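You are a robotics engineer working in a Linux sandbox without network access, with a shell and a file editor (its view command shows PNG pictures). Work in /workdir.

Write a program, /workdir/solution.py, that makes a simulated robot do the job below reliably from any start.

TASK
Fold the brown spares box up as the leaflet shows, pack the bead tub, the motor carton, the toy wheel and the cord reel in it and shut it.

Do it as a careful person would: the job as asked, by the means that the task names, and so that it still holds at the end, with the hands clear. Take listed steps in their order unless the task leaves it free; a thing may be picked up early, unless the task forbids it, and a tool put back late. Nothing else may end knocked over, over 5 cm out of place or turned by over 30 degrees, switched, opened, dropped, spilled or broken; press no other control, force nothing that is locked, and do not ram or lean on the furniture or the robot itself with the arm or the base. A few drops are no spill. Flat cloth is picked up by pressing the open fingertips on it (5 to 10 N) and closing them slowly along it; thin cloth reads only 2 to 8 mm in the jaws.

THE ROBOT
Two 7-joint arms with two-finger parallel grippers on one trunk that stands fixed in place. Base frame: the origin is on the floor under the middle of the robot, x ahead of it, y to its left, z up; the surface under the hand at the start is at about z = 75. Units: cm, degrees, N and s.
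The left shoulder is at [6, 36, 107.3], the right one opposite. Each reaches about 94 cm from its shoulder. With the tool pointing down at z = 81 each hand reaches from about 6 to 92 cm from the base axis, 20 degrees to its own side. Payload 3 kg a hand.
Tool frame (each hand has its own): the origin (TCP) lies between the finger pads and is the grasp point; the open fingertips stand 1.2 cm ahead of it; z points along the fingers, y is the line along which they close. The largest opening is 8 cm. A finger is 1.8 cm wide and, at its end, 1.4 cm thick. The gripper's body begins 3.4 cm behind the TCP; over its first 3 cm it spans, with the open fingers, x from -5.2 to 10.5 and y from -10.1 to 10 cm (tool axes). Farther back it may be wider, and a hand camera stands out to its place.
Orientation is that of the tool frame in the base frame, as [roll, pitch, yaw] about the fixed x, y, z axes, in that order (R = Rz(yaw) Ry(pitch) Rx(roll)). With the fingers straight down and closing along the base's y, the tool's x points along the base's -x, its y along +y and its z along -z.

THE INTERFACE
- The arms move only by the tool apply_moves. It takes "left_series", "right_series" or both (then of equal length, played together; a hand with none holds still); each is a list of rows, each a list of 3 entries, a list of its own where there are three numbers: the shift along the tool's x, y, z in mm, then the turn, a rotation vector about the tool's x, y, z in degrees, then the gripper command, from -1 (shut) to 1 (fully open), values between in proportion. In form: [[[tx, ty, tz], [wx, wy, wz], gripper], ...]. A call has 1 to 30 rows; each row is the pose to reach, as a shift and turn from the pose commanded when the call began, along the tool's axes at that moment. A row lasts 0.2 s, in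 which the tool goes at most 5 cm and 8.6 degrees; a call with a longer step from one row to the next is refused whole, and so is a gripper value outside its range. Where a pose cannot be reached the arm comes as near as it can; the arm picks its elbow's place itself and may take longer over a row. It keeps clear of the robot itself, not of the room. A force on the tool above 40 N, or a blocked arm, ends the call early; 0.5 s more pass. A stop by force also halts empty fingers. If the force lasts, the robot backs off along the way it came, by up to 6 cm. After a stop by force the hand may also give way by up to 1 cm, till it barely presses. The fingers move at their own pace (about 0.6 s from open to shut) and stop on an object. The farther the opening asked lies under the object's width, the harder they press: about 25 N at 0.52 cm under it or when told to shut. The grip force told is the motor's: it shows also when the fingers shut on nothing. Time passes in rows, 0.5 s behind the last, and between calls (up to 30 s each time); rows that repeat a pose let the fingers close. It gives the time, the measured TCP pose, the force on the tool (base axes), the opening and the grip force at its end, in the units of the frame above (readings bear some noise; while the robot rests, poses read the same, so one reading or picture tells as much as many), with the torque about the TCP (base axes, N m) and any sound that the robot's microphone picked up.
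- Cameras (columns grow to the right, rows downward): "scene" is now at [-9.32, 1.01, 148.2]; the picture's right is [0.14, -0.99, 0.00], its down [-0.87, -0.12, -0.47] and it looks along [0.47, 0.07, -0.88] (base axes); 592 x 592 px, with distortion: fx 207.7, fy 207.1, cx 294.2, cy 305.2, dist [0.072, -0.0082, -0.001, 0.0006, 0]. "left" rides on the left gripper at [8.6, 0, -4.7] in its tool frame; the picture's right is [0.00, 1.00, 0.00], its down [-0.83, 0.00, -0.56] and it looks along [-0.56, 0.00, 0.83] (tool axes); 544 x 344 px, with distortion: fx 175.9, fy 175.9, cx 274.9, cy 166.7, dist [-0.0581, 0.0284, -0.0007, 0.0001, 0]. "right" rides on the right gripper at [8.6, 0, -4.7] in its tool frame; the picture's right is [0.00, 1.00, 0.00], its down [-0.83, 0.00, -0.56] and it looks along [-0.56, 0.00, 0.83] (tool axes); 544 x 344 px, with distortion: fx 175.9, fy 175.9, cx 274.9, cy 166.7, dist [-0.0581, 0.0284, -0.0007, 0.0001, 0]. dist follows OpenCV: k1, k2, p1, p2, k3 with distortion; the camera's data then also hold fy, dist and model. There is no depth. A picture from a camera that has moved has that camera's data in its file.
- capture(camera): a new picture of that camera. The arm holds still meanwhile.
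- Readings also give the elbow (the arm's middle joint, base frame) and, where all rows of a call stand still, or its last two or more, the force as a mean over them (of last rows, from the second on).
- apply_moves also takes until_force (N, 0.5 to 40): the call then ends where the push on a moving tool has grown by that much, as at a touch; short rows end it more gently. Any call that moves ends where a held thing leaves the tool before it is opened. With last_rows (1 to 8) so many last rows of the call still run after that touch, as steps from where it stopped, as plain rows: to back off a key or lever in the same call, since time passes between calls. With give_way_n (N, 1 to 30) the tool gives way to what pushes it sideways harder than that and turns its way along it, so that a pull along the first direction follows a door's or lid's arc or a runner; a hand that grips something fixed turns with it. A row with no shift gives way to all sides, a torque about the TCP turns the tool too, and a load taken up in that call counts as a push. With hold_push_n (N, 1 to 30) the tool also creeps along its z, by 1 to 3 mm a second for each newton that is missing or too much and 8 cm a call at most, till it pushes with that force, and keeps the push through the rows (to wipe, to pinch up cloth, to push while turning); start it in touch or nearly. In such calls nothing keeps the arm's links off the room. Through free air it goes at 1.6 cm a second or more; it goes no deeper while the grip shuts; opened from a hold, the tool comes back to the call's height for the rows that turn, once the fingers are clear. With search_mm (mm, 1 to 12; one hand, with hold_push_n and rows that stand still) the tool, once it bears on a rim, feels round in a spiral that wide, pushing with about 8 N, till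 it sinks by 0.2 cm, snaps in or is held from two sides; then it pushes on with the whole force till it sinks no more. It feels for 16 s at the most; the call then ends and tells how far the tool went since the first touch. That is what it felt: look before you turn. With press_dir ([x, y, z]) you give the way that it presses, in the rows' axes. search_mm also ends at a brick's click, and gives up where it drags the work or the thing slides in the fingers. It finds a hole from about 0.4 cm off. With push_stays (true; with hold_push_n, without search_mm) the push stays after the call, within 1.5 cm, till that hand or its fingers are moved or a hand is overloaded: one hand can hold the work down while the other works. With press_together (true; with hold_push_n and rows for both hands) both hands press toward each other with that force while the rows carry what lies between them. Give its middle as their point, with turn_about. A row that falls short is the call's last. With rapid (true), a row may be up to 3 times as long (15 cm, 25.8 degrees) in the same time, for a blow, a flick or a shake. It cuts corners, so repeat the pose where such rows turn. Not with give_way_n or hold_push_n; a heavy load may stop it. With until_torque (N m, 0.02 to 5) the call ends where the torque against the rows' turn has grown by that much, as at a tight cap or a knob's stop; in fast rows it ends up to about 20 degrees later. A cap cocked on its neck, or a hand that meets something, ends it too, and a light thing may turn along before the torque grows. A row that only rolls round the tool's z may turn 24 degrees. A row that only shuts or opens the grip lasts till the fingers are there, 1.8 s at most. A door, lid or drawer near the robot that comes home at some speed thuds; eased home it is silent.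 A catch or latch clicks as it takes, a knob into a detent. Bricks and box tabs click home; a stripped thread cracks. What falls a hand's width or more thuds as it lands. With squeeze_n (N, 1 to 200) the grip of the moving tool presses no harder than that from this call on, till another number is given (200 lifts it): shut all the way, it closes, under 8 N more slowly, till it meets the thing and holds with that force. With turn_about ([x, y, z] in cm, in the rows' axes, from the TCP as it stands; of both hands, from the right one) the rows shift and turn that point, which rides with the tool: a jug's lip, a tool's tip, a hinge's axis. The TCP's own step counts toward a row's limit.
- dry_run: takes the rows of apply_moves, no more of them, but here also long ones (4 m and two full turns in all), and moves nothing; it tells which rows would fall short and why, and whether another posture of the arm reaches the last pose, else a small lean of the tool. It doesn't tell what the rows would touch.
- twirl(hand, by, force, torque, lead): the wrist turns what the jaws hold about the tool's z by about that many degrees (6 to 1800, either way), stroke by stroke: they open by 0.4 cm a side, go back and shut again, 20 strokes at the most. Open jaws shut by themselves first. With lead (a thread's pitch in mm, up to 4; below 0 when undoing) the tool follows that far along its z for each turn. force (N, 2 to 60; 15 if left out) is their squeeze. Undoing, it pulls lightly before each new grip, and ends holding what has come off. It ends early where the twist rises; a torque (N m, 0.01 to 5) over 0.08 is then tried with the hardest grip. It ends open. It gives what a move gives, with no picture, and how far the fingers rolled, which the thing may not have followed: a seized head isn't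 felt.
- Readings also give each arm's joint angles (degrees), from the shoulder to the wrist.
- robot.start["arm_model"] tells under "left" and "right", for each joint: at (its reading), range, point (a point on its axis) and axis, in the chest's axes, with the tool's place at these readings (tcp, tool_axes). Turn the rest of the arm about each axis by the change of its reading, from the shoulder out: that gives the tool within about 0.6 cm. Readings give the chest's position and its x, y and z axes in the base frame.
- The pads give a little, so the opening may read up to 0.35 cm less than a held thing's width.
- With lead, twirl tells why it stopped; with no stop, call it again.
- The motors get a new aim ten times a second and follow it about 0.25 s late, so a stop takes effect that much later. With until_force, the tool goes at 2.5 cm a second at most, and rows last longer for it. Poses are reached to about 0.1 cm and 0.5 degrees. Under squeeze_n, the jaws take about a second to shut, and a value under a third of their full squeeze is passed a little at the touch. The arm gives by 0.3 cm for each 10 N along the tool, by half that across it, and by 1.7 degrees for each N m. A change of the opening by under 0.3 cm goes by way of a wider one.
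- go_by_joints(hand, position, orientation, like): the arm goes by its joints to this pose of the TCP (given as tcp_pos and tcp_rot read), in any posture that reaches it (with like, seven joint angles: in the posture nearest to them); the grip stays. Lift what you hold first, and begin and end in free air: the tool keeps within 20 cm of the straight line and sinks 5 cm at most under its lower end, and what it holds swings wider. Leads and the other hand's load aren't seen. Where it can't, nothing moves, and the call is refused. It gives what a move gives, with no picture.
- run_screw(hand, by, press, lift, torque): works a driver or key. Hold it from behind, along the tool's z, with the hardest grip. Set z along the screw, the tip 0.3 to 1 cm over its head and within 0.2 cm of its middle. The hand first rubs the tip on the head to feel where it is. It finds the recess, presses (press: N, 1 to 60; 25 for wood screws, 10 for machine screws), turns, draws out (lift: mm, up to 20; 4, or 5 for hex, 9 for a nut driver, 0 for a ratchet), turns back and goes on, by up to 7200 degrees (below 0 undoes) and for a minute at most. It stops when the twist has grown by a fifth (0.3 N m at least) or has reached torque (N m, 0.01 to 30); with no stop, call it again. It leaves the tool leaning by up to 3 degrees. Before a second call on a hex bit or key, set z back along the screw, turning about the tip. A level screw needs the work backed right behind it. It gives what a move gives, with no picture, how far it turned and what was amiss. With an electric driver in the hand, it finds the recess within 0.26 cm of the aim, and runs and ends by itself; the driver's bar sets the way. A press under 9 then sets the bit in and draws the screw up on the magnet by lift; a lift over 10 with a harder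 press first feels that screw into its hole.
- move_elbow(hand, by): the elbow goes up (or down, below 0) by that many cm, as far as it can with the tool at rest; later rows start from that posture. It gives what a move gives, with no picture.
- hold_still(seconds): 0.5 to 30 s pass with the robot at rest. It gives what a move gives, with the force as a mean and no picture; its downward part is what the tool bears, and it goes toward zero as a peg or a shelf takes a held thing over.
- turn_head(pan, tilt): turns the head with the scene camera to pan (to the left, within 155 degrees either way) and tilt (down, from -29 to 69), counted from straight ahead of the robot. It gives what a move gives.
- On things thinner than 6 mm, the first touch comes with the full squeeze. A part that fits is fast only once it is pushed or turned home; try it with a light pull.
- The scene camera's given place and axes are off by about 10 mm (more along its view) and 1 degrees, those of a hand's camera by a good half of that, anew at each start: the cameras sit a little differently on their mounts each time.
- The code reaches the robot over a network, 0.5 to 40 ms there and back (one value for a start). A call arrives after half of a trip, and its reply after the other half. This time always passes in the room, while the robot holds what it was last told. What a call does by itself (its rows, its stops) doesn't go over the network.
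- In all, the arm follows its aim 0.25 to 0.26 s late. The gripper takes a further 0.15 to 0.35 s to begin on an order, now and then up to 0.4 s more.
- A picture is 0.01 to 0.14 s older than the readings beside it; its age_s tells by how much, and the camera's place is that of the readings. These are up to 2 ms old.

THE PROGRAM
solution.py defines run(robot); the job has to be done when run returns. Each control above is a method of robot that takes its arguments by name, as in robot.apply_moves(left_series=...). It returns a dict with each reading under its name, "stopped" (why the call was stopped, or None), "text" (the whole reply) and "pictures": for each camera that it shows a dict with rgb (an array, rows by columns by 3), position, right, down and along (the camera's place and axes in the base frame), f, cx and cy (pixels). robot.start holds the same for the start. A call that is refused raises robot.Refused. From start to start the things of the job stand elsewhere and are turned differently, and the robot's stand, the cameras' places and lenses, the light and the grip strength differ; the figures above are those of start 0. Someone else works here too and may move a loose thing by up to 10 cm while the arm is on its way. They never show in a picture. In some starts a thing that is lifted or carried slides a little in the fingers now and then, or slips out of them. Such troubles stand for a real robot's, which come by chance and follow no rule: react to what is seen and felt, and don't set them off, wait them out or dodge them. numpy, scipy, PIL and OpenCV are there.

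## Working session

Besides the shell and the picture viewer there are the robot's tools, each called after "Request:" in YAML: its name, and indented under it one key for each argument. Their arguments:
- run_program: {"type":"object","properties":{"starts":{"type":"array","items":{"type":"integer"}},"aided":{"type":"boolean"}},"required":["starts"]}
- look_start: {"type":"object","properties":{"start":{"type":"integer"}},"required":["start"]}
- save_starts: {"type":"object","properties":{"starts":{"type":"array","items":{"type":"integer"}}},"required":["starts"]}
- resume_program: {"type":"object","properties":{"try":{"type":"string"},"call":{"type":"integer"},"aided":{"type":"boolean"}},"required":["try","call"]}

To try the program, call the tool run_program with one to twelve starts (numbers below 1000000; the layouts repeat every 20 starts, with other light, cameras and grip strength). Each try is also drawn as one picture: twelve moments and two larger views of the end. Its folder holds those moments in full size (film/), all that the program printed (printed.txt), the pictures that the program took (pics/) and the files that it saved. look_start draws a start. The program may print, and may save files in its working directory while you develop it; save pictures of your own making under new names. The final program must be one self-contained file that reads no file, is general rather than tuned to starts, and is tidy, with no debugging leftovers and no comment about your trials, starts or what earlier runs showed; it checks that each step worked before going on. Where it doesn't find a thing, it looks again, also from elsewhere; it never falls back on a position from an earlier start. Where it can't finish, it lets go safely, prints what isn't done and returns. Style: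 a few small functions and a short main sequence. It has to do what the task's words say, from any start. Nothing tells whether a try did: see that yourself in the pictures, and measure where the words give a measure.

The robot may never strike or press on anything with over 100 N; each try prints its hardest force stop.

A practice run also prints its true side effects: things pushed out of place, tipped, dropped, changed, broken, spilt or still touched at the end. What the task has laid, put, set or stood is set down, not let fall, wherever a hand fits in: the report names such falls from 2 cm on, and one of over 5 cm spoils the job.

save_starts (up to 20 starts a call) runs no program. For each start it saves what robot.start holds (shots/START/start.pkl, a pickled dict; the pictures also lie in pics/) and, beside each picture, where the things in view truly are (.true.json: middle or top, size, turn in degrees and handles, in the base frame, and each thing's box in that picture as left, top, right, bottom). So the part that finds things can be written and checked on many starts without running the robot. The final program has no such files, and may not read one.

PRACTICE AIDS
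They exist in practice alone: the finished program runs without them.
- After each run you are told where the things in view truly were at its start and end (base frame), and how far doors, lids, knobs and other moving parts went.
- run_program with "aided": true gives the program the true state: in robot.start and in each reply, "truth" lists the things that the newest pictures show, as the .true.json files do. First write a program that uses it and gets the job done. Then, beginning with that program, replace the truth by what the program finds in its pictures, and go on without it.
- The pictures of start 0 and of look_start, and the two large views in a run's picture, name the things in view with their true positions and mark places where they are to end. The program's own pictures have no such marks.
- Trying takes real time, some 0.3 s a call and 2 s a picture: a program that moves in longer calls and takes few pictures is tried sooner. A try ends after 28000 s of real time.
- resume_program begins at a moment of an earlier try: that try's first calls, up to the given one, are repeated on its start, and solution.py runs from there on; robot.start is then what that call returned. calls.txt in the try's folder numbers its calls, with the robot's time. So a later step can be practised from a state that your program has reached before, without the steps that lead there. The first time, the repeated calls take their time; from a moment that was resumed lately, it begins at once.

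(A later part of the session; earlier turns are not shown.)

```bash
cd /workdir && sed -n 430,830p solution.py
```

```text
    def check_arrival(self, hand, exact):
        (point, axes), (aim_point, aim_axes, opening) = self.pose(hand), self.aim[hand]
        short = np.linalg.norm(point - aim_point) - 0.04 * np.linalg.norm(self.force(hand))
        if short > 0.8 or np.degrees(Rotation.from_matrix(axes.T @ aim_axes).magnitude()) > 7:
            self.aim[hand] = point, axes, opening
            expect(not exact, f'the {hand} arm did not reach its pose')

    def go(self, hand, *path, **options):
        return self.move({hand: path}, **options)

    def shift(self, hand, by, **options):
        return self.go(hand, (self.aim[hand][0] + by, None, None), **options)

    def grip(self, hand, opening, newtons=200):
        self.go(hand, (None, None, opening), squeeze_n=newtons)

    def wait(self, seconds):
        self.note(self.robot.hold_still(seconds=seconds))

    def station(self, places, opening=8):
        """Take {hand: (point, camera direction)} fingers down, in the arms' natural posture."""
        self.move({hand: [(point, None, opening)] for hand, (point, _) in places.items()},
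                  speed=24, exact=False)
        for hand, (point, camera) in places.items():
            self.unwind(hand, point, frame(-UP, camera))

    def unwind(self, hand, point, axes):
        """Go there by the joints; where no way is found, try again from higher and farther out."""
        orientation = Rotation.from_matrix(axes).as_euler('xyz', degrees=True).tolist()
        away = vec(0, HANDS[hand], 1)
        for goal in [point + k * away for k in (0, 0.7, 1.4, 2, 3)]:
            with suppress(self.robot.Refused):
                self.note(self.robot.go_by_joints(hand=hand, position=goal.tolist(),
                                                  orientation=orientation, like=NATURAL_POSTURE))
                self.aim[hand] = goal, axes, self.aim[hand][2]
                return
            self.shift(hand, 2.5 * away, exact=False)
        raise Stuck(f'the {hand} arm found no way into its natural posture')

    def rise(self, height, hands=HANDS):
        """Straight up to at least that height over the bench."""
        points = {hand: self.aim[hand][0] for hand in hands}
        self.move({hand: [(np.maximum(point, (-np.inf, -np.inf, BENCH + height)), None, None)]
                   for hand, point in points.items()}, exact=False)

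    def look(self, hands=HANDS):
        views = []
        for hand in hands:
            picture = self.robot.capture(camera=hand)['pictures'][hand]
            views.append(View(picture, hand, self.tints.get(hand)))
            views[-1].mount, self.tints[hand] = self.mounts[hand], views[-1].bench_tint
        return views


def overlook(arms, middle, height=26, apart=18):
    """A picture from each hand, the two side by side over that point."""
    arms.rise(height - 4)
    arms.station({hand: (vec(middle[0], middle[1] + s * apart, BENCH + height), -U)
                  for hand, s in HANDS.items()})
    return arms.look()


def survey(arms):
    """Find the blank and the bench's edge, and learn how the hand cameras sit."""
    for x in (38, 46, 32):
        views = overlook(arms, (x, 0), 37, 22)
        guesses = [find_blank(views, side) for side in (1, -1)]
        middle = np.mean([box.point(0, 6, 0) for box in guesses], axis=0)
        views += overlook(arms, middle - 3 * U)
        arms.move({hand: [(middle + (-5, 17 * s, 19), frame(-UP, rot(UP, -85 * s) @ -U), None)]
                   for hand, s in HANDS.items()})
        views += arms.look()
        box, _ = max((fit(views, box, calibrate=True) for box in guesses), key=lambda f: f[1])
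        box, share = fit(views, box, calibrate=True)
        if share > 0.55:
            arms.mounts = {view.hand: view.mount for view in views}
            arms.bench_edge = find_edge(views[-2:])
            return box
    raise Stuck('the flat box was not found')


def locate(arms, box, loose=()):
    """The box with its present place and crease angles, and the pictures that show it."""
    doubts = {name: 12 if name in loose else 3 for name in PANELS if name != 'floor'}
    for height in (26, 34, 30):
        views = overlook(arms, box.point(0, 6, 0) - 2 * U, height)
        found, share = fit(views, box, doubts)
        if share < 0.6:
            rough = search(views, box, 12, 1, np.arange(-90, 91, 6))
            found, share = max((found, share), fit(views, rough, doubts), key=lambda f: f[1])
        if share > 0.4:
            return found, views
    raise Stuck('the box was not found again')


def let_go(arms):
    """Set down what a hand carries, open the fingers and draw both hands back and up."""
    for hand in HANDS:
        point, axes = arms.pose(hand)
        with suppress(Stuck):
            if arms.width(hand) > 2.5 and arms.readings[hand + '_gripper_force'] > 3:
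                arms.go(hand, (vec(*point[:2], BENCH + 1.5), None, None), until_force=3)
        with suppress(Stuck):
            arms.grip(hand, min(arms.width(hand) + 3.5, 8))
            arms.shift(hand, -5 * axes[:, 2], speed=5)
    with suppress(Stuck):
        arms.rise(22)


# ---------------------------------------------------------------- folding

def fingertips(box, point, out, lean, camera, opening=None):
    """Fingers side by side across `out`, the hand leaning that way, their lowest edge at point."""
    z, face = -out * sin(lean) - UP * cos(lean), -out * cos(lean) + UP * sin(lean)
    return box.tool(vec(point) - 1.2 * z + 0.9 * np.sign(lean) * face, z, camera * out, opening)


def levering(box, crease, out, length, angle, lean, overlap=1.3):
    """The fingers' flank under the free edge of a panel that stands at that angle."""
    z, face = -out * sin(lean) - UP * cos(lean), -out * cos(lean) + UP * sin(lean)
    along, normal = out * cos(angle) + UP * sin(angle), -out * sin(angle) + UP * cos(angle)
    tips = vec(crease) + (UP - normal) * CARD / 2
    if angle <= 90 - lean:
        tips += length * along + overlap * z
    else:
        tips += (length - overlap + np.interp(angle, (90, 140), (0, 0.18))) * along
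    return box.tool(tips - 0.9 * face - 1.2 * z, z, -out)


def rolled(box, point, out, roll, opening, offset):
    """Fingers closing along `out` and rolled toward it; point lies offset from their tips' middle."""
    z, across = out * sin(roll) - UP * cos(roll), out * cos(roll) + UP * sin(roll)
    return box.tool(vec(point) - 1.2 * z - offset * across, z, U, opening)


def moved(waypoint, by):
    return waypoint[0] + by, *waypoint[1:]


def hold_down(arms, hand, waypoint, newtons):
    arms.go(hand, moved(waypoint, 5 * UP), moved(waypoint, 0.6 * UP), speed=15)
    arms.go(hand, moved(waypoint, -0.03 * newtons * UP), speed=1.2)
    expect(arms.force(hand)[2] > 4, 'the card is not under the holding hand')


def expect_card(arms, hand, what):
    expect(0.12 < arms.width(hand) < 1.5, f'the {what} is not between the fingers')


def at_edge(arms, box):
    """The place at which one side of the blank juts out over the bench's edge."""
    return box.at(arms.bench_edge + 10.85, 6 * box.side, 0)


def behind_ends(box):
    """Each hand's (u, v, opening) at the far edge of the blank's two narrow ends."""
    return {box.front_hand: (-8.3, -16, 0), box.lid_hand: (-7.6, 30.6, 0)}


def beside_sides(box):
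    """Each hand's (u, v, opening) with the blank's two sides between the hands."""
    return {hand: (13.97 * s * (1 if box.yaw < 0 else -1), 4, 8) for hand, s in HANDS.items()}


def slide(arms, box, goal, contacts):
    """Push the flat blank to the goal by its edges; a hand leans to reach behind a far blank."""
    lean = np.interp(box.x, (61, 66), (0.1, 18))

    def hands(place, z, gap):
        return {hand: [fingertips(place, (u - gap, v, z), U, lean, 1, opening) if u < 0 else
                       fingertips(place, (u + gap, v, z), -U, 0.1, -1, opening)]
                for hand, (u, v, opening) in contacts.items()}

    arms.move(hands(box, 14, 1.2))
    arms.move(hands(box, 1, 1.2))
    arms.move(hands(box, 0.15, 1), speed=2)
    arms.move(hands(box, 0.15, -0.06), speed=2)
    for k in span(0, 1, 0.15)[1:]:
        arms.move(hands(box.toward(goal, k), 0.15, -0.06), speed=6, turn=20)
    arms.move(hands(goal, 0.6, 1), speed=3)
    return locate(arms, goal)[0]


def lay_at_edge(arms, box):
    """Slide the blank to the edge; by its ends if it lies square, with the leaflet close behind."""
    goal = at_edge(arms, box)
    there = lambda: abs(box.x - goal.x) < 0.6 and abs(box.y - goal.y) < 3 and abs(box.yaw) < 3
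    if abs(box.yaw) < 20 and box.x > goal.x + 2:
        box = slide(arms, box, goal, behind_ends(box))
    for _ in range(4):
        if not there():
            box = slide(arms, box, goal, beside_sides(box))
    expect(there(), 'the flat box could not be slid to the edge')
    return box


def near_side(box, angle):
    return levering(box, (8.65, 2, 0), U, 5.32, angle, 32)


def reach_under(arms, box, held, opening):
    """One hand under the side that juts out, the other holding the blank down at that point."""
    holder, folder = box.front_hand, box.lid_hand
    arms.move({holder: [fingertips(box, (-14, -4, 12), -V, 0, 1),
                        fingertips(box, (*held, 8), -U, 10, 1)],
               folder: [fingertips(box, (17, 2, 12), V, 0, 1),
                        fingertips(box, (17, 2, 6), U, 32, -1)]})
    arms.go(folder, moved(near_side(box, -2), 2 * box.axes @ U), near_side(box, -2), speed=8)
    hold_down(arms, holder, fingertips(box, (*held, CARD), -U, 10, 1, opening), 22)


def start_far_crease(arms, box):
    """Tilt the blank with its far side held down, so that this side will stand off the bench."""
    box = lay_at_edge(arms, box)
    lean = np.interp(box.x, (42, 56), (32, 40))
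    tilt = lambda angle: levering(box, (-8.65, 2, 0), U, 22.62, angle, lean)
    reach_under(arms, box, (-11.5, -4), 4.4)
    arms.go(box.lid_hand, *map(tilt, span(0, 44, 3)), speed=12)
    arms.go(box.lid_hand, *map(tilt, span(42, 0, 3)), near_side(box, -2), speed=15)
    arms.shift(box.lid_hand, 4 * box.axes @ U, speed=8)
    return box


def raise_near_side(arms, box):
    """Fold the near side well past upright and hold it there, so that it springs back to upright."""
    folder, side = box.lid_hand, lambda angle: near_side(box, angle)
    reach_under(arms, box, (-7.3, 0), 8)
    arms.go(folder, *map(side, span(0, 90)), speed=8)
    arms.go(folder, *map(side, span(90, 154, 2)), speed=3)
    arms.wait(15)
    arms.go(folder, *map(side, span(154, 70)), speed=10)


def raise_far_side(arms, box):
    """Fold the far side up against a hand behind the near one, then push the box onto the bench."""
    folder, stop = box.front_hand, box.lid_hand
    side = lambda angle: levering(box, (-8.65, 0, 0), -U, 5.32, angle, 10,
                                  np.interp(angle, (12, 25), (0.7, 1.3)))
    behind = lambda u, z: fingertips(box, (u, 3, z), U, 21, 1)
    ready = moved(side(12), -box.axes @ U)
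    arms.move({stop: [behind(12.4, 10), behind(12.4, 2), behind(10.6, 1)],
               folder: [moved(ready, z * UP) for z in (10, 2, 1)]}, speed=12)
    arms.move({stop: [behind(10.6, CARD)], folder: [ready]}, speed=3)
    arms.go(folder, *map(side, span(12, 130)), speed=8)
    arms.go(folder, *map(side, span(132, 150, 2)))
    arms.wait(15)
    arms.go(folder, *map(side, span(150, 70)), speed=10)
    arms.shift(folder, box.axes @ (-1, -4, 12))
    arms.go(stop, behind(3.6, CARD), speed=6)
    arms.shift(stop, 3 * box.axes @ U)
    return box.at(*box.point(-6.8, 0, 0)[:2], box.yaw)


def fold_ears(arms, box, end):
    """Swing both ears at one end inward."""
    folder, holder = (box.front_hand, box.lid_hand)[::-end]
    rest = lambda z: fingertips(box, (0, 20 if end < 0 else -17, z), -end * V, 0, 1, 8)
    arms.move({folder: [fingertips(box, (0, 14 * end, 14), end * V, 0, 1)], holder: [rest(8)]})
    hold_down(arms, holder, rest(CARD), 14)
    for s in [s for s in (-end, end) if box.folds['ear', s, end] < 75]:
        def ear(angle, z=4.3, aside=0, opening=None):
            along = end * V * cos(angle) - s * U * sin(angle)
            return box.tool(vec(s * (8.65 + aside), end * 7.82, z) + 4.6 * along, -UP, along, opening)

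        start = max(box.folds['ear', s, end], 0)
        arms.go(folder, ear(start, 10, 1, 4.5), ear(start, 4.3, 1), ear(start), speed=15)
        arms.grip(folder, 0)
        expect_card(arms, folder, 'ear')
        arms.go(folder, *map(ear, span(start, 135, 8)))
        box.folds['ear', s, end] = 68
        arms.go(folder, *map(ear, span(135, 152, 2)))
        arms.wait(6)
        expect_card(arms, folder, 'ear')
        box.folds['ear', s, end] = 88
        arms.go(folder, *map(ear, span(152, 88, 8)))
        arms.grip(folder, 3)
        arms.go(folder, ear(88, 10))


def fold_front_ears(arms, box):
    fold_ears(arms, box, -1)


def fold_back_ears(arms, box):
    fold_ears(arms, box, 1)


def raise_front(arms, box):
    """Lift the box by its near side, get a fingertip under the front panel and stand it up."""
    folder, holder = box.front_hand, box.lid_hand
    wall = lambda aside, z, opening=None: box.tool((8.65 + aside, 2, z), -UP, V, opening)
    front = lambda angle: levering(box, (1, -8.15, 0), -V, 11.05, angle, 38)
    low = lambda v, z=CARD: fingertips(box, (1, v, z), -V, 38, -1, 0)
    arms.move({holder: [wall(1, 10, 4.5)], folder: [fingertips(box, (1, -20, 10), U, 0, 1, 0)]})
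    arms.move({holder: [wall(0.3, 10), wall(0.3, 2.8), wall(0, 2.8)],
               folder: [low(-24, 6), low(-23), low(-23)]}, speed=15)
    arms.grip(holder, 0)
    expect_card(arms, holder, 'side wall')
    arms.go(holder, wall(0, 9), speed=8)
    arms.go(folder, low(-19.5), speed=6)
    arms.move({folder: [front(14), front(20)], holder: [wall(0, 6), wall(0, 2.6)]}, speed=5)
    arms.go(folder, *map(front, span(20, 90)), speed=10)
    arms.go(folder, *map(front, span(90, 30)), speed=12)
    arms.shift(folder, -4 * box.axes @ V)
    arms.grip(holder, 4.5)


def forward(angle):
    """Direction of a front panel that is folded up by that angle in all."""
    return -V * cos(angle) + UP * sin(angle)


def inner_crease(front, top):
    return vec(0, -8.15, CARD / 2) + 5.3 * forward(front) + 0.67 * forward(front + top)


def crease_inner_wall(arms, box):
    """Pinch the inner wall and bend it over, so that it will roll at its own creases."""
    hand = box.front_hand
    under = lambda angle, reach: rolled(
        box, vec(0, -8.15, CARD / 2) + reach * forward(angle), -V, -25, 3, 1.5)
    pinch = lambda front, top, angle, reach=3.2: box.tool(
        inner_crease(front, top) + reach * forward(angle), -forward(angle), U)
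    arms.go(hand, *[moved(under(33, 9.3), box.axes @ by) for by in ((0, -3, 6), (0, -1, 0))])
    arms.go(hand, under(33, 10), under(45, 9.6), under(55, 9), pinch(65, 0, 65), speed=8)
    arms.grip(hand, 0)
    expect_card(arms, hand, 'inner wall')
    arms.go(hand, *[pinch(np.interp(a, (65, 100), (65, 35)), np.interp(a, (65, 80), (0, 12)), a)
                    for a in span(65, 135, 5)], speed=6, turn=25)
    box.folds |= {'front': 40, 'top': 2, 'inner': 47}
    arms.wait(4)
    arms.go(hand, *[pinch(40, 4, a) for a in span(130, 90, 5)])
    arms.grip(hand, 4.3)
    arms.go(hand, pinch(40, 4, 90, 8))


def seat_tabs(arms, box):
    """Squeeze the double wall to bring the tabs over their slots, then press on its top."""
    hand = box.front_hand
    seat = lambda z, roll=0, opening=0: box.tool(
        (0, -7.82, z), -UP * cos(roll) - V * sin(roll), U, opening)
    arms.heard = ''
    arms.go(hand, seat(2.6, 0, 1.5), speed=1.5)
    for squeeze in (14, 18, 22, 22):
        arms.go(hand, *[seat(2.6)] * 8, speed=1.5, squeeze_n=squeeze, exact=False)
        z = 2.0
        for roll in (2, 4, 6, 6, 8, 6):
            with suppress(Stuck):
                arms.go(hand, seat(z, roll), speed=1, turn=8, squeeze_n=4, load=True)
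            if arms.heard.count('click') >= 2:
                return arms.go(hand, *[(None, None, 3)] * 4, seat(4, 0, 3), speed=4, squeeze_n=200)
            z -= min(0.25, 0.03 * (32 - arms.force(hand)[2]))
    raise Stuck('the tabs did not click')


def roll_front(arms, box):
    """Roll the inner wall over the ears and lock it, also if it has sprung out of an earlier roll."""
    hand, gap = box.front_hand, 4.3
    first, upright, least_top = (160, 200, 39) if box.folds['top'] > 20 else (85, 160, 0)

    def tuck(angle):
        front = np.interp(angle, (first, upright), (40, 90))
        top = max(np.interp(angle, (85, 160, 200, 265), (3, 8, 13, 70)), least_top)
        roll, normal = np.interp(angle, (190, 240), (-20, 0)), forward(angle - 90)
        point = inner_crease(front, top) + 3.5 * forward(angle) + normal * CARD / 2
        if angle < 200:
            point += 0.7 * abs(normal @ forward(roll)) * normal
            return rolled(box, point, -V, roll, gap, -gap / 2 - 0.7)
        opening = min(gap, (point[1] + 8.35) / cos(roll))
        return rolled(box, point, -V, roll, opening, -opening / 2)

    hold_down(arms, box.lid_hand, fingertips(box, (0, 22, CARD), V, 15, 1, 8), 15)
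    if box.folds['inner'] < 25:
        crease_inner_wall(arms, box)
    arms.go(hand, *[moved(tuck(first), box.axes @ (0, -2, z)) for z in (5, 0)], speed=15)
    arms.go(hand, *map(tuck, span(first, 265, 4)), speed=5)
    box.folds |= {'front': 50, 'top': 39, 'inner': 71}
    arms.shift(box.lid_hand, 3 * UP)
    seat_tabs(arms, box)


def front_wall(box, z=1.85, opening=None, pitch=0):
    """The hand astride the finished front wall, with the tray pitched about that wall's foot."""
    turn = rot(U, pitch)
    return box.tool(vec(0, -8.3, 0) + turn @ (0, 0.48, z), turn @ -UP, U, opening)


def hold_front_wall(arms, box):
    """The palm presses on the wall and the fingers only flank it: a pinch would lift the tabs out."""
    hand = box.front_hand
    arms.go(hand, front_wall(box, 11, 3.5), front_wall(box, 2.9), speed=15)
    arms.go(hand, front_wall(box), speed=1.5)
    arms.grip(hand, 1.1)
    expect(arms.force(hand)[2] > 4, 'the front wall is not under the palm')


def raise_back(arms, box):
    """Tip the tray, get a fingertip under the lid and stand it up with the back wall."""
    holder, folder = box.front_hand, box.lid_hand
    low = lambda v, z=CARD: fingertips(box, (0, v, z), V, 38, -1, 0)
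```

```bash
cd /workdir && sed -n 830,1230p solution.py
```

```text
    low = lambda v, z=CARD: fingertips(box, (0, v, z), V, 38, -1, 0)
    back = lambda angle: levering(box, (0, 8.17, 0), V, 24.9, angle, 38, 2)
    arms.go(folder, fingertips(box, (0, 28, 10), U, 0, 1, 0), low(36, 8), low(35.5))
    hold_front_wall(arms, box)
    arms.go(holder, front_wall(box, pitch=13))
    arms.go(folder, low(31.5), speed=8)
    arms.move({holder: [front_wall(box)], folder: [back(8)]}, speed=6)
    arms.go(folder, *map(back, span(8, 108)), speed=14)
    arms.wait(5)
    arms.go(folder, *map(back, span(108, 35)), speed=14)
    arms.shift(folder, box.axes @ (0, 4, 3))
    arms.go(folder, fingertips(box, (0, 34, 26), U, 0, 1, 6))
    arms.grip(holder, 3)


def lid_axes(slope):
    """Along the lid and out of its inner face."""
    return V * cos(slope) + UP * sin(slope), -V * sin(slope) + UP * cos(slope)


def fold_flap(arms, box):
    hand = box.lid_hand

    def flap(angle, reach, aside=0, opening=None, slope=35):
        along, inward = lid_axes(slope)
        way = lambda a: along * cos(a) + inward * sin(a)
        crease = vec(0, 8.17, CARD / 2) + 20.55 * along
        return box.tool(crease + reach * way(angle) + aside * way(angle + 90), -way(angle), U, opening)

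    hold_front_wall(arms, box)
    arms.go(hand, box.tool((0, 28, 28), -UP, U), flap(45, 5, -3.6, 8, 56), flap(45, 1.3, -3.6, 8, 52))
    arms.go(hand, *[flap(45, 1.3, -3.6, 8, slope) for slope in span(52, 35)], speed=8)
    arms.go(hand, *[flap(45, 1.5, -w / 2, w) for w in span(7.2, 0, 0.5)], *[flap(45, 1.6)] * 4)
    expect_card(arms, hand, 'flap')
    arms.go(hand, *[flap(angle, 1.6) for angle in span(45, 110)])
    arms.go(hand, *[flap(angle, 1.6, slope=38) for angle in span(110, 55)])
    arms.go(hand, *[flap(55, 1.6, slope=slope) for slope in [*span(38, 70), *span(70, 48)]], speed=14)
    arms.grip(hand, 3)
    arms.grip(box.front_hand, 3)
    arms.go(hand, flap(55, 9, slope=48))


def turn_box(arms, box, goal):
    """Slide the box round by a side wall."""
    hand = box.lid_hand
    wall = lambda place, z, opening=None: place.tool((8.65, -1.5, z), -UP, V, opening)
    arms.station({box.front_hand: (vec(goal.x - 4, 34 * box.side, BENCH + 32), -U)})
    arms.go(hand, wall(box, 26, 3), wall(box, 4.5), speed=15)
    arms.grip(hand, 0)
    expect_card(arms, hand, 'side wall')
    arms.go(hand, *[wall(box.toward(goal, k), 4.7) for k in span(0, 1, 0.15)], wall(goal, 4.5),
            speed=10, turn=30)
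    expect_card(arms, hand, 'side wall')
    arms.grip(hand, 2.5)
    return goal


def turn_lid_to_robot(arms, box):
    return turn_box(arms, box, box.at(max(arms.bench_edge + 11, 48), 0, -90 * box.side))


def turn_lid_aside(arms, box):
    return turn_box(arms, box, box.at(arms.bench_edge + 15, 0, 0))


def wing(box, s, angle, reach, aside=0, opening=None, slope=47):
    """Fingers pointing at a wing's crease from that angle."""
    along, inward = lid_axes(slope)
    way = lambda a: s * U * cos(a) + inward * sin(a)
    crease = vec(s * 8.2, 8.17, CARD / 2) + 15 * along
    return box.tool(crease + reach * way(angle) + aside * way(angle + 90), -way(angle), along, opening)


def jaws(box, s, reach, upper, gap, angle=-2):
    """Open fingers at a wing's crease, the upper one's face that far above the wing's line."""
    return wing(box, s, angle, reach + 1.2, upper - gap / 2, gap)


def pinch_wings(arms, box, hands):
    """Each of the {side: hand} takes the wing at that side."""
    each = lambda path, **options: arms.move({hand: path(s) for s, hand in hands.items()}, **options)
    slope = box.folds['back'] + box.folds['lid'] * 2 / 3 - 2
    each(lambda s: [wing(box, s, 45, reach, -3.6, 8, slope + 8) for reach in (6, 1.3)])
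    each(lambda s: [wing(box, s, 45, 1.3, -3.6, 8, slope)], speed=6)
    each(lambda s: [wing(box, s, 45, 1.5, -w / 2, w, slope) for w in [*span(7.2, 0, 0.5), 0, 0, 0, 0]])
    for hand in hands.values():
        expect_card(arms, hand, 'wing')
    each(lambda s: [wing(box, s, angle, 1.6) for angle in span(45, 28)], speed=6)


def swing_wing(arms, box, hand, s):
    arms.go(hand, *[wing(box, s, angle, 1.6) for angle in [*span(28, 112), *span(112, 50)]])
    arms.go(hand, *[jaws(box, s, 0.4, 1.7, 3.4, 50)] * 4, jaws(box, s, 7, 1.7, 3.4, 50), speed=12)


def press_wing(arms, box, hand, s):
    """Take the wing with the lid between the jaws, press it flat and stay to steady the lid."""
    arms.go(hand, jaws(box, s, 9, 1.5, 4.2, 30), jaws(box, s, 5, 0.5, 4.2))
    arms.go(hand, *[jaws(box, s, *step) for step in (
        (2.4, 0.5, 4.2), (1.5, 1.4, 4.2), (0.2, 2.2, 4.2), (-1, 2.3, 4.2), (-2.5, 2, 3.6))], speed=3)
    arms.go(hand, *[(jaws(box, s, -2.5, 2 - 1.6 * k, 3.6 - 2.8 * k)[0], None, 0)
                    for k in (0, 0, 0.25, 0.5, 0.75, 1, 1, 1)], squeeze_n=20)
    expect(0.42 < arms.width(hand) < 1, 'a wing is not folded flat between the fingers')
    arms.wait(1.5)
    arms.go(hand, *[jaws(box, s, -2.5, 1.6, 2)] * 3, jaws(box, s, -4.4, 1.6, 2), speed=3, squeeze_n=200)


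def fold_wings(arms, box):
    """Fold the wings one by one, while the other hand steadies the lid."""
    hands = {1: box.front_hand, -1: box.lid_hand}
    both = lambda path, **options: arms.move({hand: path(s) for s, hand in hands.items()}, **options)
    unfolded = {s: hand for s, hand in hands.items() if box.folds['wing', s] < 72}
    if not unfolded:
        return
    arms.station({hand: (box.point(s * 24, 10, 26), -U) for s, hand in hands.items()})
    pinch_wings(arms, box, unfolded)
    for s in sorted(hands, key=lambda s: s in unfolded):
        if s in unfolded:
            swing_wing(arms, box, hands[s], s)
        press_wing(arms, box, hands[s], s)
    both(lambda s: [(jaws(box, s, -4.4 + 2 * k, 1.6 + 3.8 * k, 2 + 4.5 * k)[0], None, 6.5)
                    for k in (0, 0.3, 0.6, 1, 1, 1)])
    both(lambda s: [jaws(box, s, 5, 5.4, 6.5), moved(jaws(box, s, 9, 5.4, 6.5), 4 * UP)], speed=8)


def before_flap(box, v, z):
    """Nearly level fingers that point at the flap, with their lower edge at (v, z)."""
    along, camera = V * sin(62) - UP * cos(62), V * cos(62) + UP * sin(62)
    return box.tool(vec(0, v, z) - 1.2 * along - 0.9 * camera, along, camera, 4)


def behind_lid(box, v, z, roll=45, outer=1):
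    """The leading fingertip's outer (or inner) edge at (v, z)."""
    return rolled(box, (0, v, z), V, -roll, 8, -4 - 1.4 * outer)


def on_lid(box, slope, reach):
    """The fingertip that far along the outside of the lid, which is still open by that slope."""
    along, outward = lid_axes(180 - slope)
    _, v, z = vec(0, 8.17, 5.45) + reach * along - outward * CARD / 2
    return behind_lid(box, v, z, np.clip(slope, 33, 45), slope > 45)


def shut_lid(arms, box):
    """Tip the lid over with the wings inside, guide the flap behind the front wall, press down."""
    guide, pusher = box.front_hand, box.lid_hand
    before, behind = partial(before_flap, box), partial(behind_lid, box)
    low = lambda slope: behind(1.7, 5.6 + 6.5 * sin(slope) / cos(slope), 33, 0)
    tipping = [on_lid(box, slope, reach) for slope, reach in (
        (70, 4.8), (60, 5.4), (52, 5.9), (46, 6.2), (44, 5.6), (38, 6.4), (33, 7))]
    arms.station({guide: (box.point(0, -18, 25), box.axes @ V),
                  pusher: (box.point(0, 36, 25), box.axes @ U)})
    arms.move({guide: [before(-13, 12), before(-10, 4.5), before(-8.4, 4.5)],
               pusher: [behind(30, 18), behind(28, 9), behind(26, 9)]}, speed=12)
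    arms.go(pusher, behind(12, 9), speed=8)
    jammed = arms.go(pusher, behind(9, 9.6), *tipping, low(28), low(23), until_force=20)
    expect(not jammed, 'the wings did not go into the box')
    arms.go(guide, before(-12, 4.5), before(-12, 11), speed=8)
    arms.go(guide, before(-8.5, 11), before(-7.2, 10), before(-6.4, 9.1), before(-5.8, 8.6), speed=3)
    arms.move({guide: [before(-6.4, 7.6)], pusher: [low(11)]}, speed=1.5)
    arms.go(guide, before(-12, 8.5), speed=5)
    jammed = arms.go(pusher, low(-1.5), speed=1.5, until_force=20)
    expect(not jammed, 'the flap did not go into the box')
    arms.shift(pusher, box.axes @ (0, 2, 3), speed=6)


# ---------------------------------------------------------------- packing

PLACES = {'motor carton': (3.7, -3.2), 'toy wheel': (-3.1, -3.3),
          'bead tub': (3.1, 2.8), 'cord reel': (-3.4, 2.8)}
GRASP = 2.05


def find_things(arms, names):
    """{name: place} on the bench, looking from farther places for those not seen at once."""
    things = {}
    for ahead, apart in ((4, 24), (14, 40), (-4, 36), (6, 52)):
        views = overlook(arms, (arms.bench_edge + ahead, 0), 37, apart)
        seen = {name: spot(views, name) for name in names if name not in things}
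        things |= {name: place for name, place in seen.items() if place is not None}
        if len(things) == len(names):
            return things
    raise Stuck('not found: ' + ', '.join(name for name in names if name not in things))


def above(place, z, yaw=None, lean=0, opening=None):
    """Fingers down over a place; at yaw 0 they close along y, with no yaw the hand keeps its axes."""
    axes = None if yaw is None else rot(UP, yaw) @ rot(V, lean) @ frame(-UP, -U)
    return vec(*place[:2], BENCH + z), axes, opening


def lean_at(place):
    """The hand has to lean outward close under its shoulder, and inward at the end of its reach."""
    return np.interp(np.hypot(place[0] - 6, abs(place[1]) - 36), (25, 35, 70, 83), (25, 0, 0, -20))


def distance(point, start, end):
    """From a point to a stretch, on the bench."""
    way = end[:2] - start[:2]
    share = np.clip((point[:2] - start[:2]) @ way / (way @ way + 1e-9), 0, 1)
    return np.linalg.norm(start[:2] + share * way - point[:2])


def grasp_yaw(name, things):
    """Across the carton's short side; for a round thing, wherever the fingers have room."""
    place = things[name]
    if name == 'motor carton':
        return (place[2] + 90) % 180 - 90

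    def room(yaw):
        jaws = 4.5 * vec(-sin(yaw), cos(yaw))
        return min([7] + [distance(things[other], place[:2] - jaws, place[:2] + jaws)
                          for other in things if other != name])

    return max((0, 30, -30, 60, -60, 85), key=room)


def hover(arms, hand, name, things):
    """Find the thing from above, close in, and look once more that it still lies there."""
    lean = lean_at(things[name])
    arms.rise(16, [hand])
    arms.go(hand, above(things[name][:2] + (6 + min(lean, 0) / 3, 0), 16, 0, lean, 8))
    place = spot(arms.look([hand]), name)
    if place is None or np.linalg.norm((place - things[name])[:2]) > 3:
        return False
    things[name] = place
    arms.go(hand, above(place, 6.5, grasp_yaw(name, things), lean_at(place), THINGS[name][3] + 2.2))
    view, = arms.look([hand])
    top = vec(*place[:2], BENCH + THINGS[name][2]) + np.mgrid[-1:1:5j, -1:1:5j, 0:1].reshape(3, -1).T
    return np.mean(likeness(view, name, view.project(top)) > 0.55) > 0.3


def holds(arms, hand, name):
    return -0.9 < arms.width(hand) - THINGS[name][3] < 0.4


def pick_up(arms, hand, name, things):
    """Grip the thing where it stands. False if it is not between the fingers."""
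    if not hover(arms, hand, name, things):
        return False
    if not arms.go(hand, above(things[name], GRASP), until_force=4):
        arms.grip(hand, 0)
        if holds(arms, hand, name):
            return True
    arms.grip(hand, THINGS[name][3] + 2.2)
    return False


def release(arms, hand, name):
    """Open, wipe the fingers down past the thing, and look that it has not risen with them."""
    for _ in range(3):
        arms.grip(hand, THINGS[name][3] + 0.7)
        arms.go(hand, *[moved(arms.aim[hand], z * UP) for z in (-0.35, -0.35, 0)], speed=2)
        arms.shift(hand, 3.5 * UP, speed=6)
        (point, axes), (view,) = arms.pose(hand), arms.look([hand])
        top = point + (THINGS[name][2] - GRASP) * UP - 0.7 * axes[:, 0]
        if likeness(view, name, view.project(top[None])) < 0.7:
            return
        arms.shift(hand, -3.5 * UP, speed=3)
    raise Stuck(f'the {name} clings to a finger')


def set_down(arms, hand, name, path):
    """Carry the thing along the path, then lower it till it stands, unless it got away."""
    *way, last = path
    arms.go(hand, *way, moved(last, 1.6 * UP), speed=16, load=True)
    if holds(arms, hand, name):
        arms.go(hand, moved(last, -0.2 * UP), speed=1.5, until_force=2.5)
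        release(arms, hand, name)
    arms.rise(10, [hand])


def lift(name, things, goal):
    """How high to carry a thing across the bench: no higher than the other things ask."""
    clear = all(distance(things[other], things[name], goal) > 8.5 for other in things if other != name)
    return 1.6 if clear else 4.4


def way_aside(arms, name, things, in_the_way=lambda place: False):
    """To the nearest free place at the thing's own side of the bench."""
    start, first = things[name][:2], max(arms.bench_edge + 7, 43)
    places = [vec(first + x, np.sign(start[1]) * y) for x in range(0, 17, 2) for y in (49, 53, 57)]
    free = [place for place in places if not in_the_way(place) and all(
        np.linalg.norm(place - things[other][:2]) > 9 for other in things if other != name)]
    expect(free, f'there is no room to put the {name} aside')
    place = min(free, key=lambda place: np.linalg.norm(place - start) + abs(place[1]))
    z = GRASP + lift(name, things, place)
    return [above(start, z), above(place, z), above(place, GRASP)]


def way_into(box, name, things):
    """Over the nearer side wall, high enough for a thing that has slid down in the fingers."""
    (u, v), side = PLACES[name], np.sign(things[name][1]) * box.side
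    over = lambda u, v, z: above(box.point(u, v, 0), GRASP + z, box.yaw + 90 * box.side)
    z = lift(name, things, box.point(20 * side, -3, 0))
    return [above(things[name], GRASP + z), over(20 * side, -3, z), over(15.5 * side, -3, 7.6),
            over(u, -3, 7.6), over(u, v, 6.5), over(u, v, CARD)]


def hand_for(place):
    return 'left' if place[1] > 0 else 'right'


def clear_bench(arms, box):
    """Move the things aside where they lie in the way of the blank or of the folding hands."""
    swept = [box.toward(at_edge(arms, box), k) for k in span(0, 1, 0.1)]

    def in_the_way(place):
        places = [blank.local(vec(*place[:2], BENCH)) for blank in swept]
        return abs(place[1]) < 46 or any(abs(u) < 19 and -24 < v < 38 for u, v, _ in places)

    for _ in range(10):
        things = find_things(arms, THINGS)
        todo = [name for name in things if in_the_way(things[name])]
        if not todo:
            return
        name = max(todo, key=lambda name: abs(things[name][1]))
        hand = hand_for(things[name])
        if pick_up(arms, hand, name, things):
            set_down(arms, hand, name, way_aside(arms, name, things, in_the_way))
    raise Stuck('the things could not be put aside')


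def in_tray(box, place):
    return place is not None and abs(box.local(vec(*place[:2], BENCH))).max() < 7.5


def pack(arms, box):
    """Put in one thing after another till all are seen in the tray."""
    for _ in range(12):
        box, views = locate(arms, box)
        unseen = [name for name in PLACES if not in_tray(box, spot(views, name, CARD))]
        things = find_things(arms, unseen) if unseen else {}
        todo = [name for name in unseen if not in_tray(box, things[name])]
        if not todo:
            return box
        name, hand = todo[0], hand_for(things[todo[0]])
        if pick_up(arms, hand, name, things):
            upright = abs(lean_at(things[name])) < 1
            set_down(arms, hand, name,
                     way_into(box, name, things) if upright else way_aside(arms, name, things))
    raise Stuck('still outside: ' + ', '.join(todo))


# ---------------------------------------------------------------- the job

# Each step, the crease angles that it leaves once the card has sprung back, and their tolerance.
STEPS = [
    (clear_bench, {}, 0),
    (start_far_crease, {('side', -1): 13}, 8),
    (raise_near_side, {('side', 1): 86}, 8),
    (raise_far_side, {('side', -1): 85}, 10),
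    (fold_front_ears, {('ear', 1, -1): 88, ('ear', -1, -1): 88}, 15),
    (fold_back_ears, {('ear', 1, 1): 88, ('ear', -1, 1): 88}, 15),
    (raise_front, {'front': 42}, 12),
    (roll_front, {'front': 90, 'top': 80, 'inner': 100}, 12),
    (raise_back, {'back': 41, 'lid': 7}, 10),
    (fold_flap, {'flap': 54}, 30),
    (turn_lid_to_robot, {}, 0),
    (fold_wings, {('wing', 1): 98, ('wing', -1): 98}, 12),
    (pack, {}, 0),
    (turn_lid_aside, {}, 0),
    (shut_lid, {'back': 88, 'lid': 91, 'flap': 88}, 6)]


def inspect(arms, box, folds):
    """The box as it is seen to be after a step that should have left these crease angles."""
    found, views = locate(arms, box.folded(folds), folds)
    unmoved = {name: box.folds[name] for name in folds
               if not borne_out(views, found, name, box.folds[name])}
    return locate(arms, found.folded(unmoved), folds)[0] if unmoved else found


def perform(arms, box, step, folds, tolerance):
    """Do a step, look whether it took and repeat it if not. Returns the box as it then is."""
    for _ in range(3):
        try:
            box = inspect(arms, step(arms, box) or box, folds)
            expect(all(abs(box.folds[name] - folds[name]) < tolerance for name in folds),
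                   'the card did not stay as it was folded')
            return box
        except Stuck as stuck:
            trouble = stuck
            let_go(arms)
            box = inspect(arms, box, folds)
    raise trouble


def run(robot):
    arms, todo = Arms(robot), list(STEPS)
    try:
        box = survey(arms)
        while todo:
            box = perform(arms, box, *todo[0])
            todo.pop(0)
    except (Stuck, robot.Refused) as trouble:
        with suppress(robot.Refused):
            let_go(arms)
        names = [step.__name__.replace('_', ' ') for step, _, _ in todo]
        print(f'Stopped because {trouble}. Not done:', ', '.join(names))
```

```bash
cd /workdir && ls runs/113_start242; head -c 600 runs/113_start242/calls.txt; for s in 240 241 242 243 244 245 246 248 249 250 252 254; do echo "== $s"; grep -i -n -E "40 N|above 40|slip|left the tool|thud|leaves" runs/113_start$s/calls.txt | cut -c1-220 | head -6; done
```

```text
calls.txt
film
film.png
pics
printed.txt
solution.py
1 1.2 s apply_moves
2 3.5 s apply_moves
3 5.3 s go_by_joints
4 6.9 s go_by_joints
5 6.9 s capture
6 6.9 s capture
7 8.0 s apply_moves
8 10.0 s apply_moves
9 11.3 s go_by_joints
10 13.0 s go_by_joints
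11 13.0 s capture
12 13.0 s capture
13 15.8 s apply_moves
14 15.8 s capture
15 15.8 s capture
16 19.9 s apply_moves
17 21.9 s apply_moves
18 25.5 s go_by_joints
19 29.0 s go_by_joints
20 29.0 s capture
21 29.0 s capture
22 30.1 s apply_moves
23 32.6 s apply_moves
24 32.6 s capture
25 33.9 s apply_moves
26 33.9 s capture
27 36.2 s apply_moves
28 37.8 s apply_moves
29 39.3 s apply_moves
30 41.3 s ap== 240
== 241
== 242
== 243
== 244
== 245
== 246
== 248
== 249
== 250
== 252
== 254
```

```bash
cd /workdir && cat > seqcmp.py <<'EOF'
import sys, difflib
def load(s):
    rows=[l.split() for l in open(f'runs/113_start{s}/calls.txt')]
    return [(int(r[0]), float(r[1]), r[3]) for r in rows]
code={'apply_moves':'m','go_by_joints':'J','capture':'c','hold_still':'W'}
import re
for s in (240,241,242,243,244,245,246,248,249,250,252,254):
    rows=load(s); t=''.join(code.get(r[2],'?') for r in rows)
    parts=re.split(r'm?m?JJcc',t)
    def short(p): return re.sub(r'm+',lambda m:str(len(m[0])),p) or '-'
    print(s,' | '.join(short(p) for p in parts))
EOF
python3 seqcmp.py
```

```text
240 - | - | 1cc | 2c1c7c1 | 2c1c7c1 | 2c1c7c1 | 2c1c7c1 | - | 12 | 7 | 7W1 | 4W4 | 7W7W3 | 7W7W3 | 10 | 6W14 | 8W4 | 12 | 1J4 | 1JJ9W7W4 | - | - | 2c1c7c1 | - | 2c1c4 | - | 2c1c2 | - | 2c1c7c1 | - | 2c1c7c1 | - | 2c1c7c1 | - | 1J4 | 1JJ9 | -
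241 - | - | 1cc | 2c1c3 | 2c1c7c1 | 2c1c7c1 | 2c1c7c1 | 2c1c7c1 | - | 12 | 7 | 7W1 | 4W4 | 7W7W3 | 7W7W3 | 10 | 6W16 | 8W4 | 12 | 1J4 | 1JJ9W6W3 | - | - | 2c1c7c1 | - | 2c1c7c1 | - | 2c1c7c1 | - | 2c1c7c1 | - | 1J4 | 1JJ9 | -
242 - | - | 1cc | 2c1c7c1 | 2c1c7c1 | 2c1c7c1 | 2c1c7c1 | - | 16 | 7 | 7W1 | 4W4 | 7W7W3 | 7W7W3 | 10 | 6W14 | 8W4 | 12 | 1J4 | 1JJ9W6W3 | - | - | 2c1c7c1 | - | 2c1c4 | - | 2c1c7c1 | - | 2c1c7c1 | - | 2c1c7c1 | - | 1J4 | 1JJ9 | -
243 - | - | 1cc | 2c1c7c1 | 2c1c7c1 | 2c1c7c1 | - | 12 | 7 | 7W1 | 4W4 | 7W7W3 | 7W7W3 | 10 | 6W14 | 8W4 | 12 | 1J4 | 1JJ9W7W3 | - | - | 2c1c7c1 | - | 2c1c | - | 2c1c7c1 | - | 2c1c7c1 | - | 2c1c7c1 | - | 1J4 | 1JJ9 | -
244 - | - | 1cc | 2c1c7c1 | 2c1c7c1 | 2c1c7c1 | - | 12 | 7 | 7W1 | 4W4 | 7W7W3 | 7W7W3 | 10 | 6W16 | 8W4 | 12 | 1J4 | 1JJ9W7W3 | - | - | 2c1c4 | - | 2c1c4 | - | 2c1c7c1 | - | 2c1c7c1 | - | 2c1c7c1 | - | 2c1c7c1 | - | 1J4 | 1JJ9 | -
245 - | - | 1cc | 2c1c7c1 | 2c1c7c1 | 2c1c7c1 | - | 7 | 12 | 12 | 7 | 7W1 | 4W4 | 7W7W3 | 7W7W3 | 10 | 6W29 | 8W4 | 12 | 1J4 | 1JJ9W7W4 | - | - | 2c1c7c1 | - | 2c1c7c1 | - | 2c1c7c1 | - | 2c1c7c1 | - | 1J4 | 1JJ9 | -
246 - | - | 1cc | 2c1c7c1 | 2c1c7c1 | 2c1c7c1 | - | 12 | 7 | 7W1 | 4W4 | 7W7W3 | 7W7W3 | 10 | 6W15 | 8W4 | 12 | 1J4 | 1JJ9W7W3 | - | - | 2c1c7c1 | - | 2c1c7c1 | - | 2c1c7c1 | - | 2c1c7c1 | - | 1J4 | 1JJ9 | -
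248 - | - | 1cc | 2c1c7c1 | 2c1c7c1 | 2c1c7c1 | - | 12 | 12 | 7 | 7W1 | 4W4 | 7W7W3 | 7W7W3 | 10 | 6W15 | 8W4 | 12 | 1J4 | 1JJ9W7W3 | - | - | 2c1c7c1 | - | 2c1c7c1 | - | 2c1c7c1 | - | 2c1c7c1 | - | 1J4 | 1JJ9 | -
249 - | - | 1cc | 2c1c7c1 | 2c1c7c1 | 2c1c7c1 | - | 12 | 7 | 7W1 | 4W4 | 7W7W3 | 7W7W3 | 10 | 6W15 | 8W4 | 12 | 1J4 | 1JJ9W7W3 | - | - | 2c1c7c1 | - | 2c1c7c1 | - | 2c1c7c1 | - | 2c1c7c1 | - | 1J4 | 1JJ9 | -
250 - | - | 1cc | 2c1c7c1 | 2c1c7c1 | 2c1c7c1 | 2c1c7c1 | - | 12 | 7 | 7W1 | 4W4 | 7W7W3 | 7W7W3 | 10 | 6W21 | 8W4 | 12 | 1J4 | 1JJ9W7W3 | - | - | 2c1c7c1 | - | 2c1c7c1 | - | 2c1c7c1 | - | 2c1c7c1 | - | 1J4 | 1JJ9 | -
252 - | - | 1cc | 2c1c7c1 | 2c1c7c1 | 2c1c7c1 | 2c1c7c1 | - | 12 | 7 | 7W1 | 4W4 | 7W7W3 | 7W7W3 | 10 | 6W28 | 8W4 | 12 | 1J4 | 1JJ9W7W3 | - | - | 2c1c7c1 | - | 2c1c7c1 | - | 2c1c7c1 | - | 2c1c7c1 | - | 1J4 | 1JJ9 | -
254 - | - | 1cc | 2c1c7c1 | 2c1c7c1 | 2c1c7c1 | 2c1c7c1 | - | 12 | 7 | 7W1 | 4W4 | 7W7W3 | 7W7W3 | 10 | 6W15 | 8W4 | 12 | 1J4 | 1JJ9W6W3 | - | - | 2c1c7c1 | - | 2c1c7c1 | - | 2c1c7c1 | - | 2c1c7c1 | - | 1J4 | 1JJ9 | -
```

View /workdir/runs/113_start245/film.png

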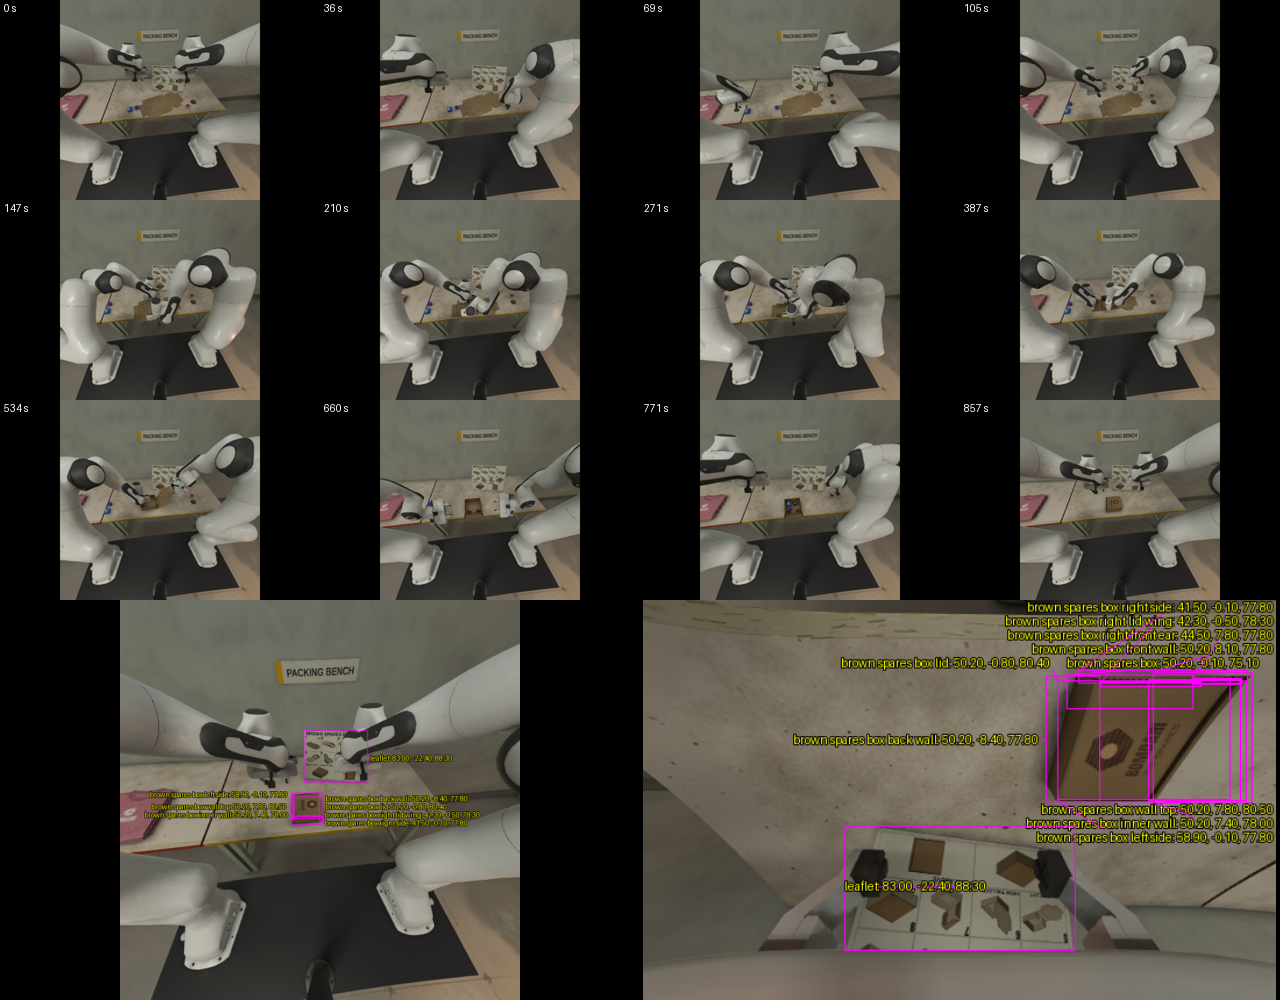

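```bash
cd /workdir && cp solution.py solution_113_final.py && cat build.py offline.py lg.sh | head -150; ls src; for s in 242 245 248; do echo == $s; python3 - <<EOF
import re
rows=[l.split() for l in open('runs/113_start$s/calls.txt')]
code={'apply_moves':'m','go_by_joints':'J','capture':'c','hold_still':'W'}
t=''.join(code.get(r[3],'?') for r in rows)
print([m.end() for m in re.finditer('JJcc',t)][:13])
EOF
done
```

```text
# build.py [final | quiet | RUN CALL 'job body']
import sys,glob
src=''.join(open(f).read() for f in sorted(glob.glob('/workdir/src/*.py')))
a=sys.argv[1:]
if a[:1]!=['final']:
    src+=open('/workdir/dbg.py').read()
    if a[:1]==['quiet']: src+='VERBOSE=False\n'
    elif a:
        log=open(glob.glob(f'/workdir/runs/{a[0]}*/**/log.txt',recursive=True)[0]).read().split('\n')
        st=[l.split() for l in log if l.startswith('@@') and int(l.split()[1])<=int(a[1])][-1]
        src+=f"STATE={st[2]!r}; CALL={a[1]}\n"
        if a[2].startswith('@'):   # @first_step[:last_step]
            f,_,t=a[2][1:].partition(':')
            src+=f"N=[s[0].__name__ for s in STEPS]; STEPS=STEPS[N.index({f!r}):{'N.index(%r)+1'%t if t else ''}]\nsurvey=restore\n"
        else:
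            src+="def _run(robot):\n    arms=Arms(robot); box=restore(arms)\n"+''.join('    '+l+'\n' for l in a[2].split('\n'))
open('/workdir/solution.py','w').write(src); compile(src,'s','exec')
# offline.py RUN LAST_CALL : go through the program on a run's recorded pictures; saves its state after every look (log.txt with @@ lines)
import sys,glob,json,re,pickle,base64
from PIL import Image
run_dir=glob.glob(f'/workdir/runs/{sys.argv[1]}*')[0]
exec(open(run_dir+'/solution.py').read())
np.set_printoptions(precision=2,suppress=True,linewidth=200)
pics=sorted((f for f in glob.glob(run_dir+'/pics/*.png') if not f.split('/')[-1].startswith('000') and 'scene' not in f),key=lambda f:int(f.split('/')[-1].split('_')[0]))
caps=[int(l.split()[0]) for l in open(run_dir+'/calls.txt') if 'capture' in l]
class Done(Exception): pass
def load(f):
    p=json.load(open(f[:-3]+'json')); p={k:np.array(v) if isinstance(v,list) else v for k,v in p.items()}; p['rgb']=np.array(Image.open(f).convert('RGB')); return p
class Fake:
    Refused=KeyError; i=0; start=pickle.load(open('/workdir/shots/0/start.pkl','rb'))
    def capture(s,camera):
        if caps[s.i]>int(sys.argv[2]): raise Done
        f=pics[s.i]; s.i+=1; assert camera in f,(camera,f); return {'pictures':{camera:load(f)}}
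    def __getattr__(s,n): return lambda **k: {'text':'heard: click click\n','stopped':None}
_pose=Arms.pose
Arms.pose=lambda s,h: s.aim[h][:2] if 'aim' in s.__dict__ else _pose(s,h)
Arms.check_arrival=lambda *a:None
expect=lambda *a:None; holds=lambda *a:True
R=Fake(); out=[]; _locate=locate
def locate(arms,*a,**k):
    r=_locate(arms,*a,**k); b=r[0]; n=caps[R.i-1]
    print(n,vec(b.x,b.y,b.yaw),{str(k).replace(' ',''):round(v) for k,v in b.folds.items() if abs(v)>3} if n>int(sys.argv[2])-45 else '')
    out.append('@@ %d '%n+base64.b64encode(pickle.dumps((b.x,b.y,b.yaw,b.side,b.folds,arms.tints,arms.mounts,arms.bench_edge))).decode()); return r
if __name__=='__main__':
    try: run(R)
    except Done: pass
    open(run_dir+'/log.txt','w').write('\n'.join(out)+'\n')
#!/bin/bash
# lg.sh RUN [from [to]] : the log without the looking calls
grep -v '^@@' /workdir/runs/$1*/log.txt | grep -v " overlook:\| station:" | awk -v a=${2:-0} -v b=${3:-9999} '{n=($1=="##"||$1=="!!")?n:$1} n>=a&&n<=b' | sed 's/ app / /; s/STOP stopped in/STOP/; s/the force on the tool changed by as.*/touch/; s/  */ /g' | cut -c1-${W:-210}
a_head.py
b_vision.py
c_things.py
d_arms.py
e_fold.py
f_pack.py
g_main.py
== 242
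[6, 12, 21, 41, 61, 81, 101, 107, 129, 142, 157, 172, 197]
== 245
[6, 12, 21, 41, 61, 81, 87, 100, 118, 136, 149, 164, 179]
== 248
[6, 12, 21, 41, 61, 81, 87, 105, 123, 136, 151, 166, 191]
```

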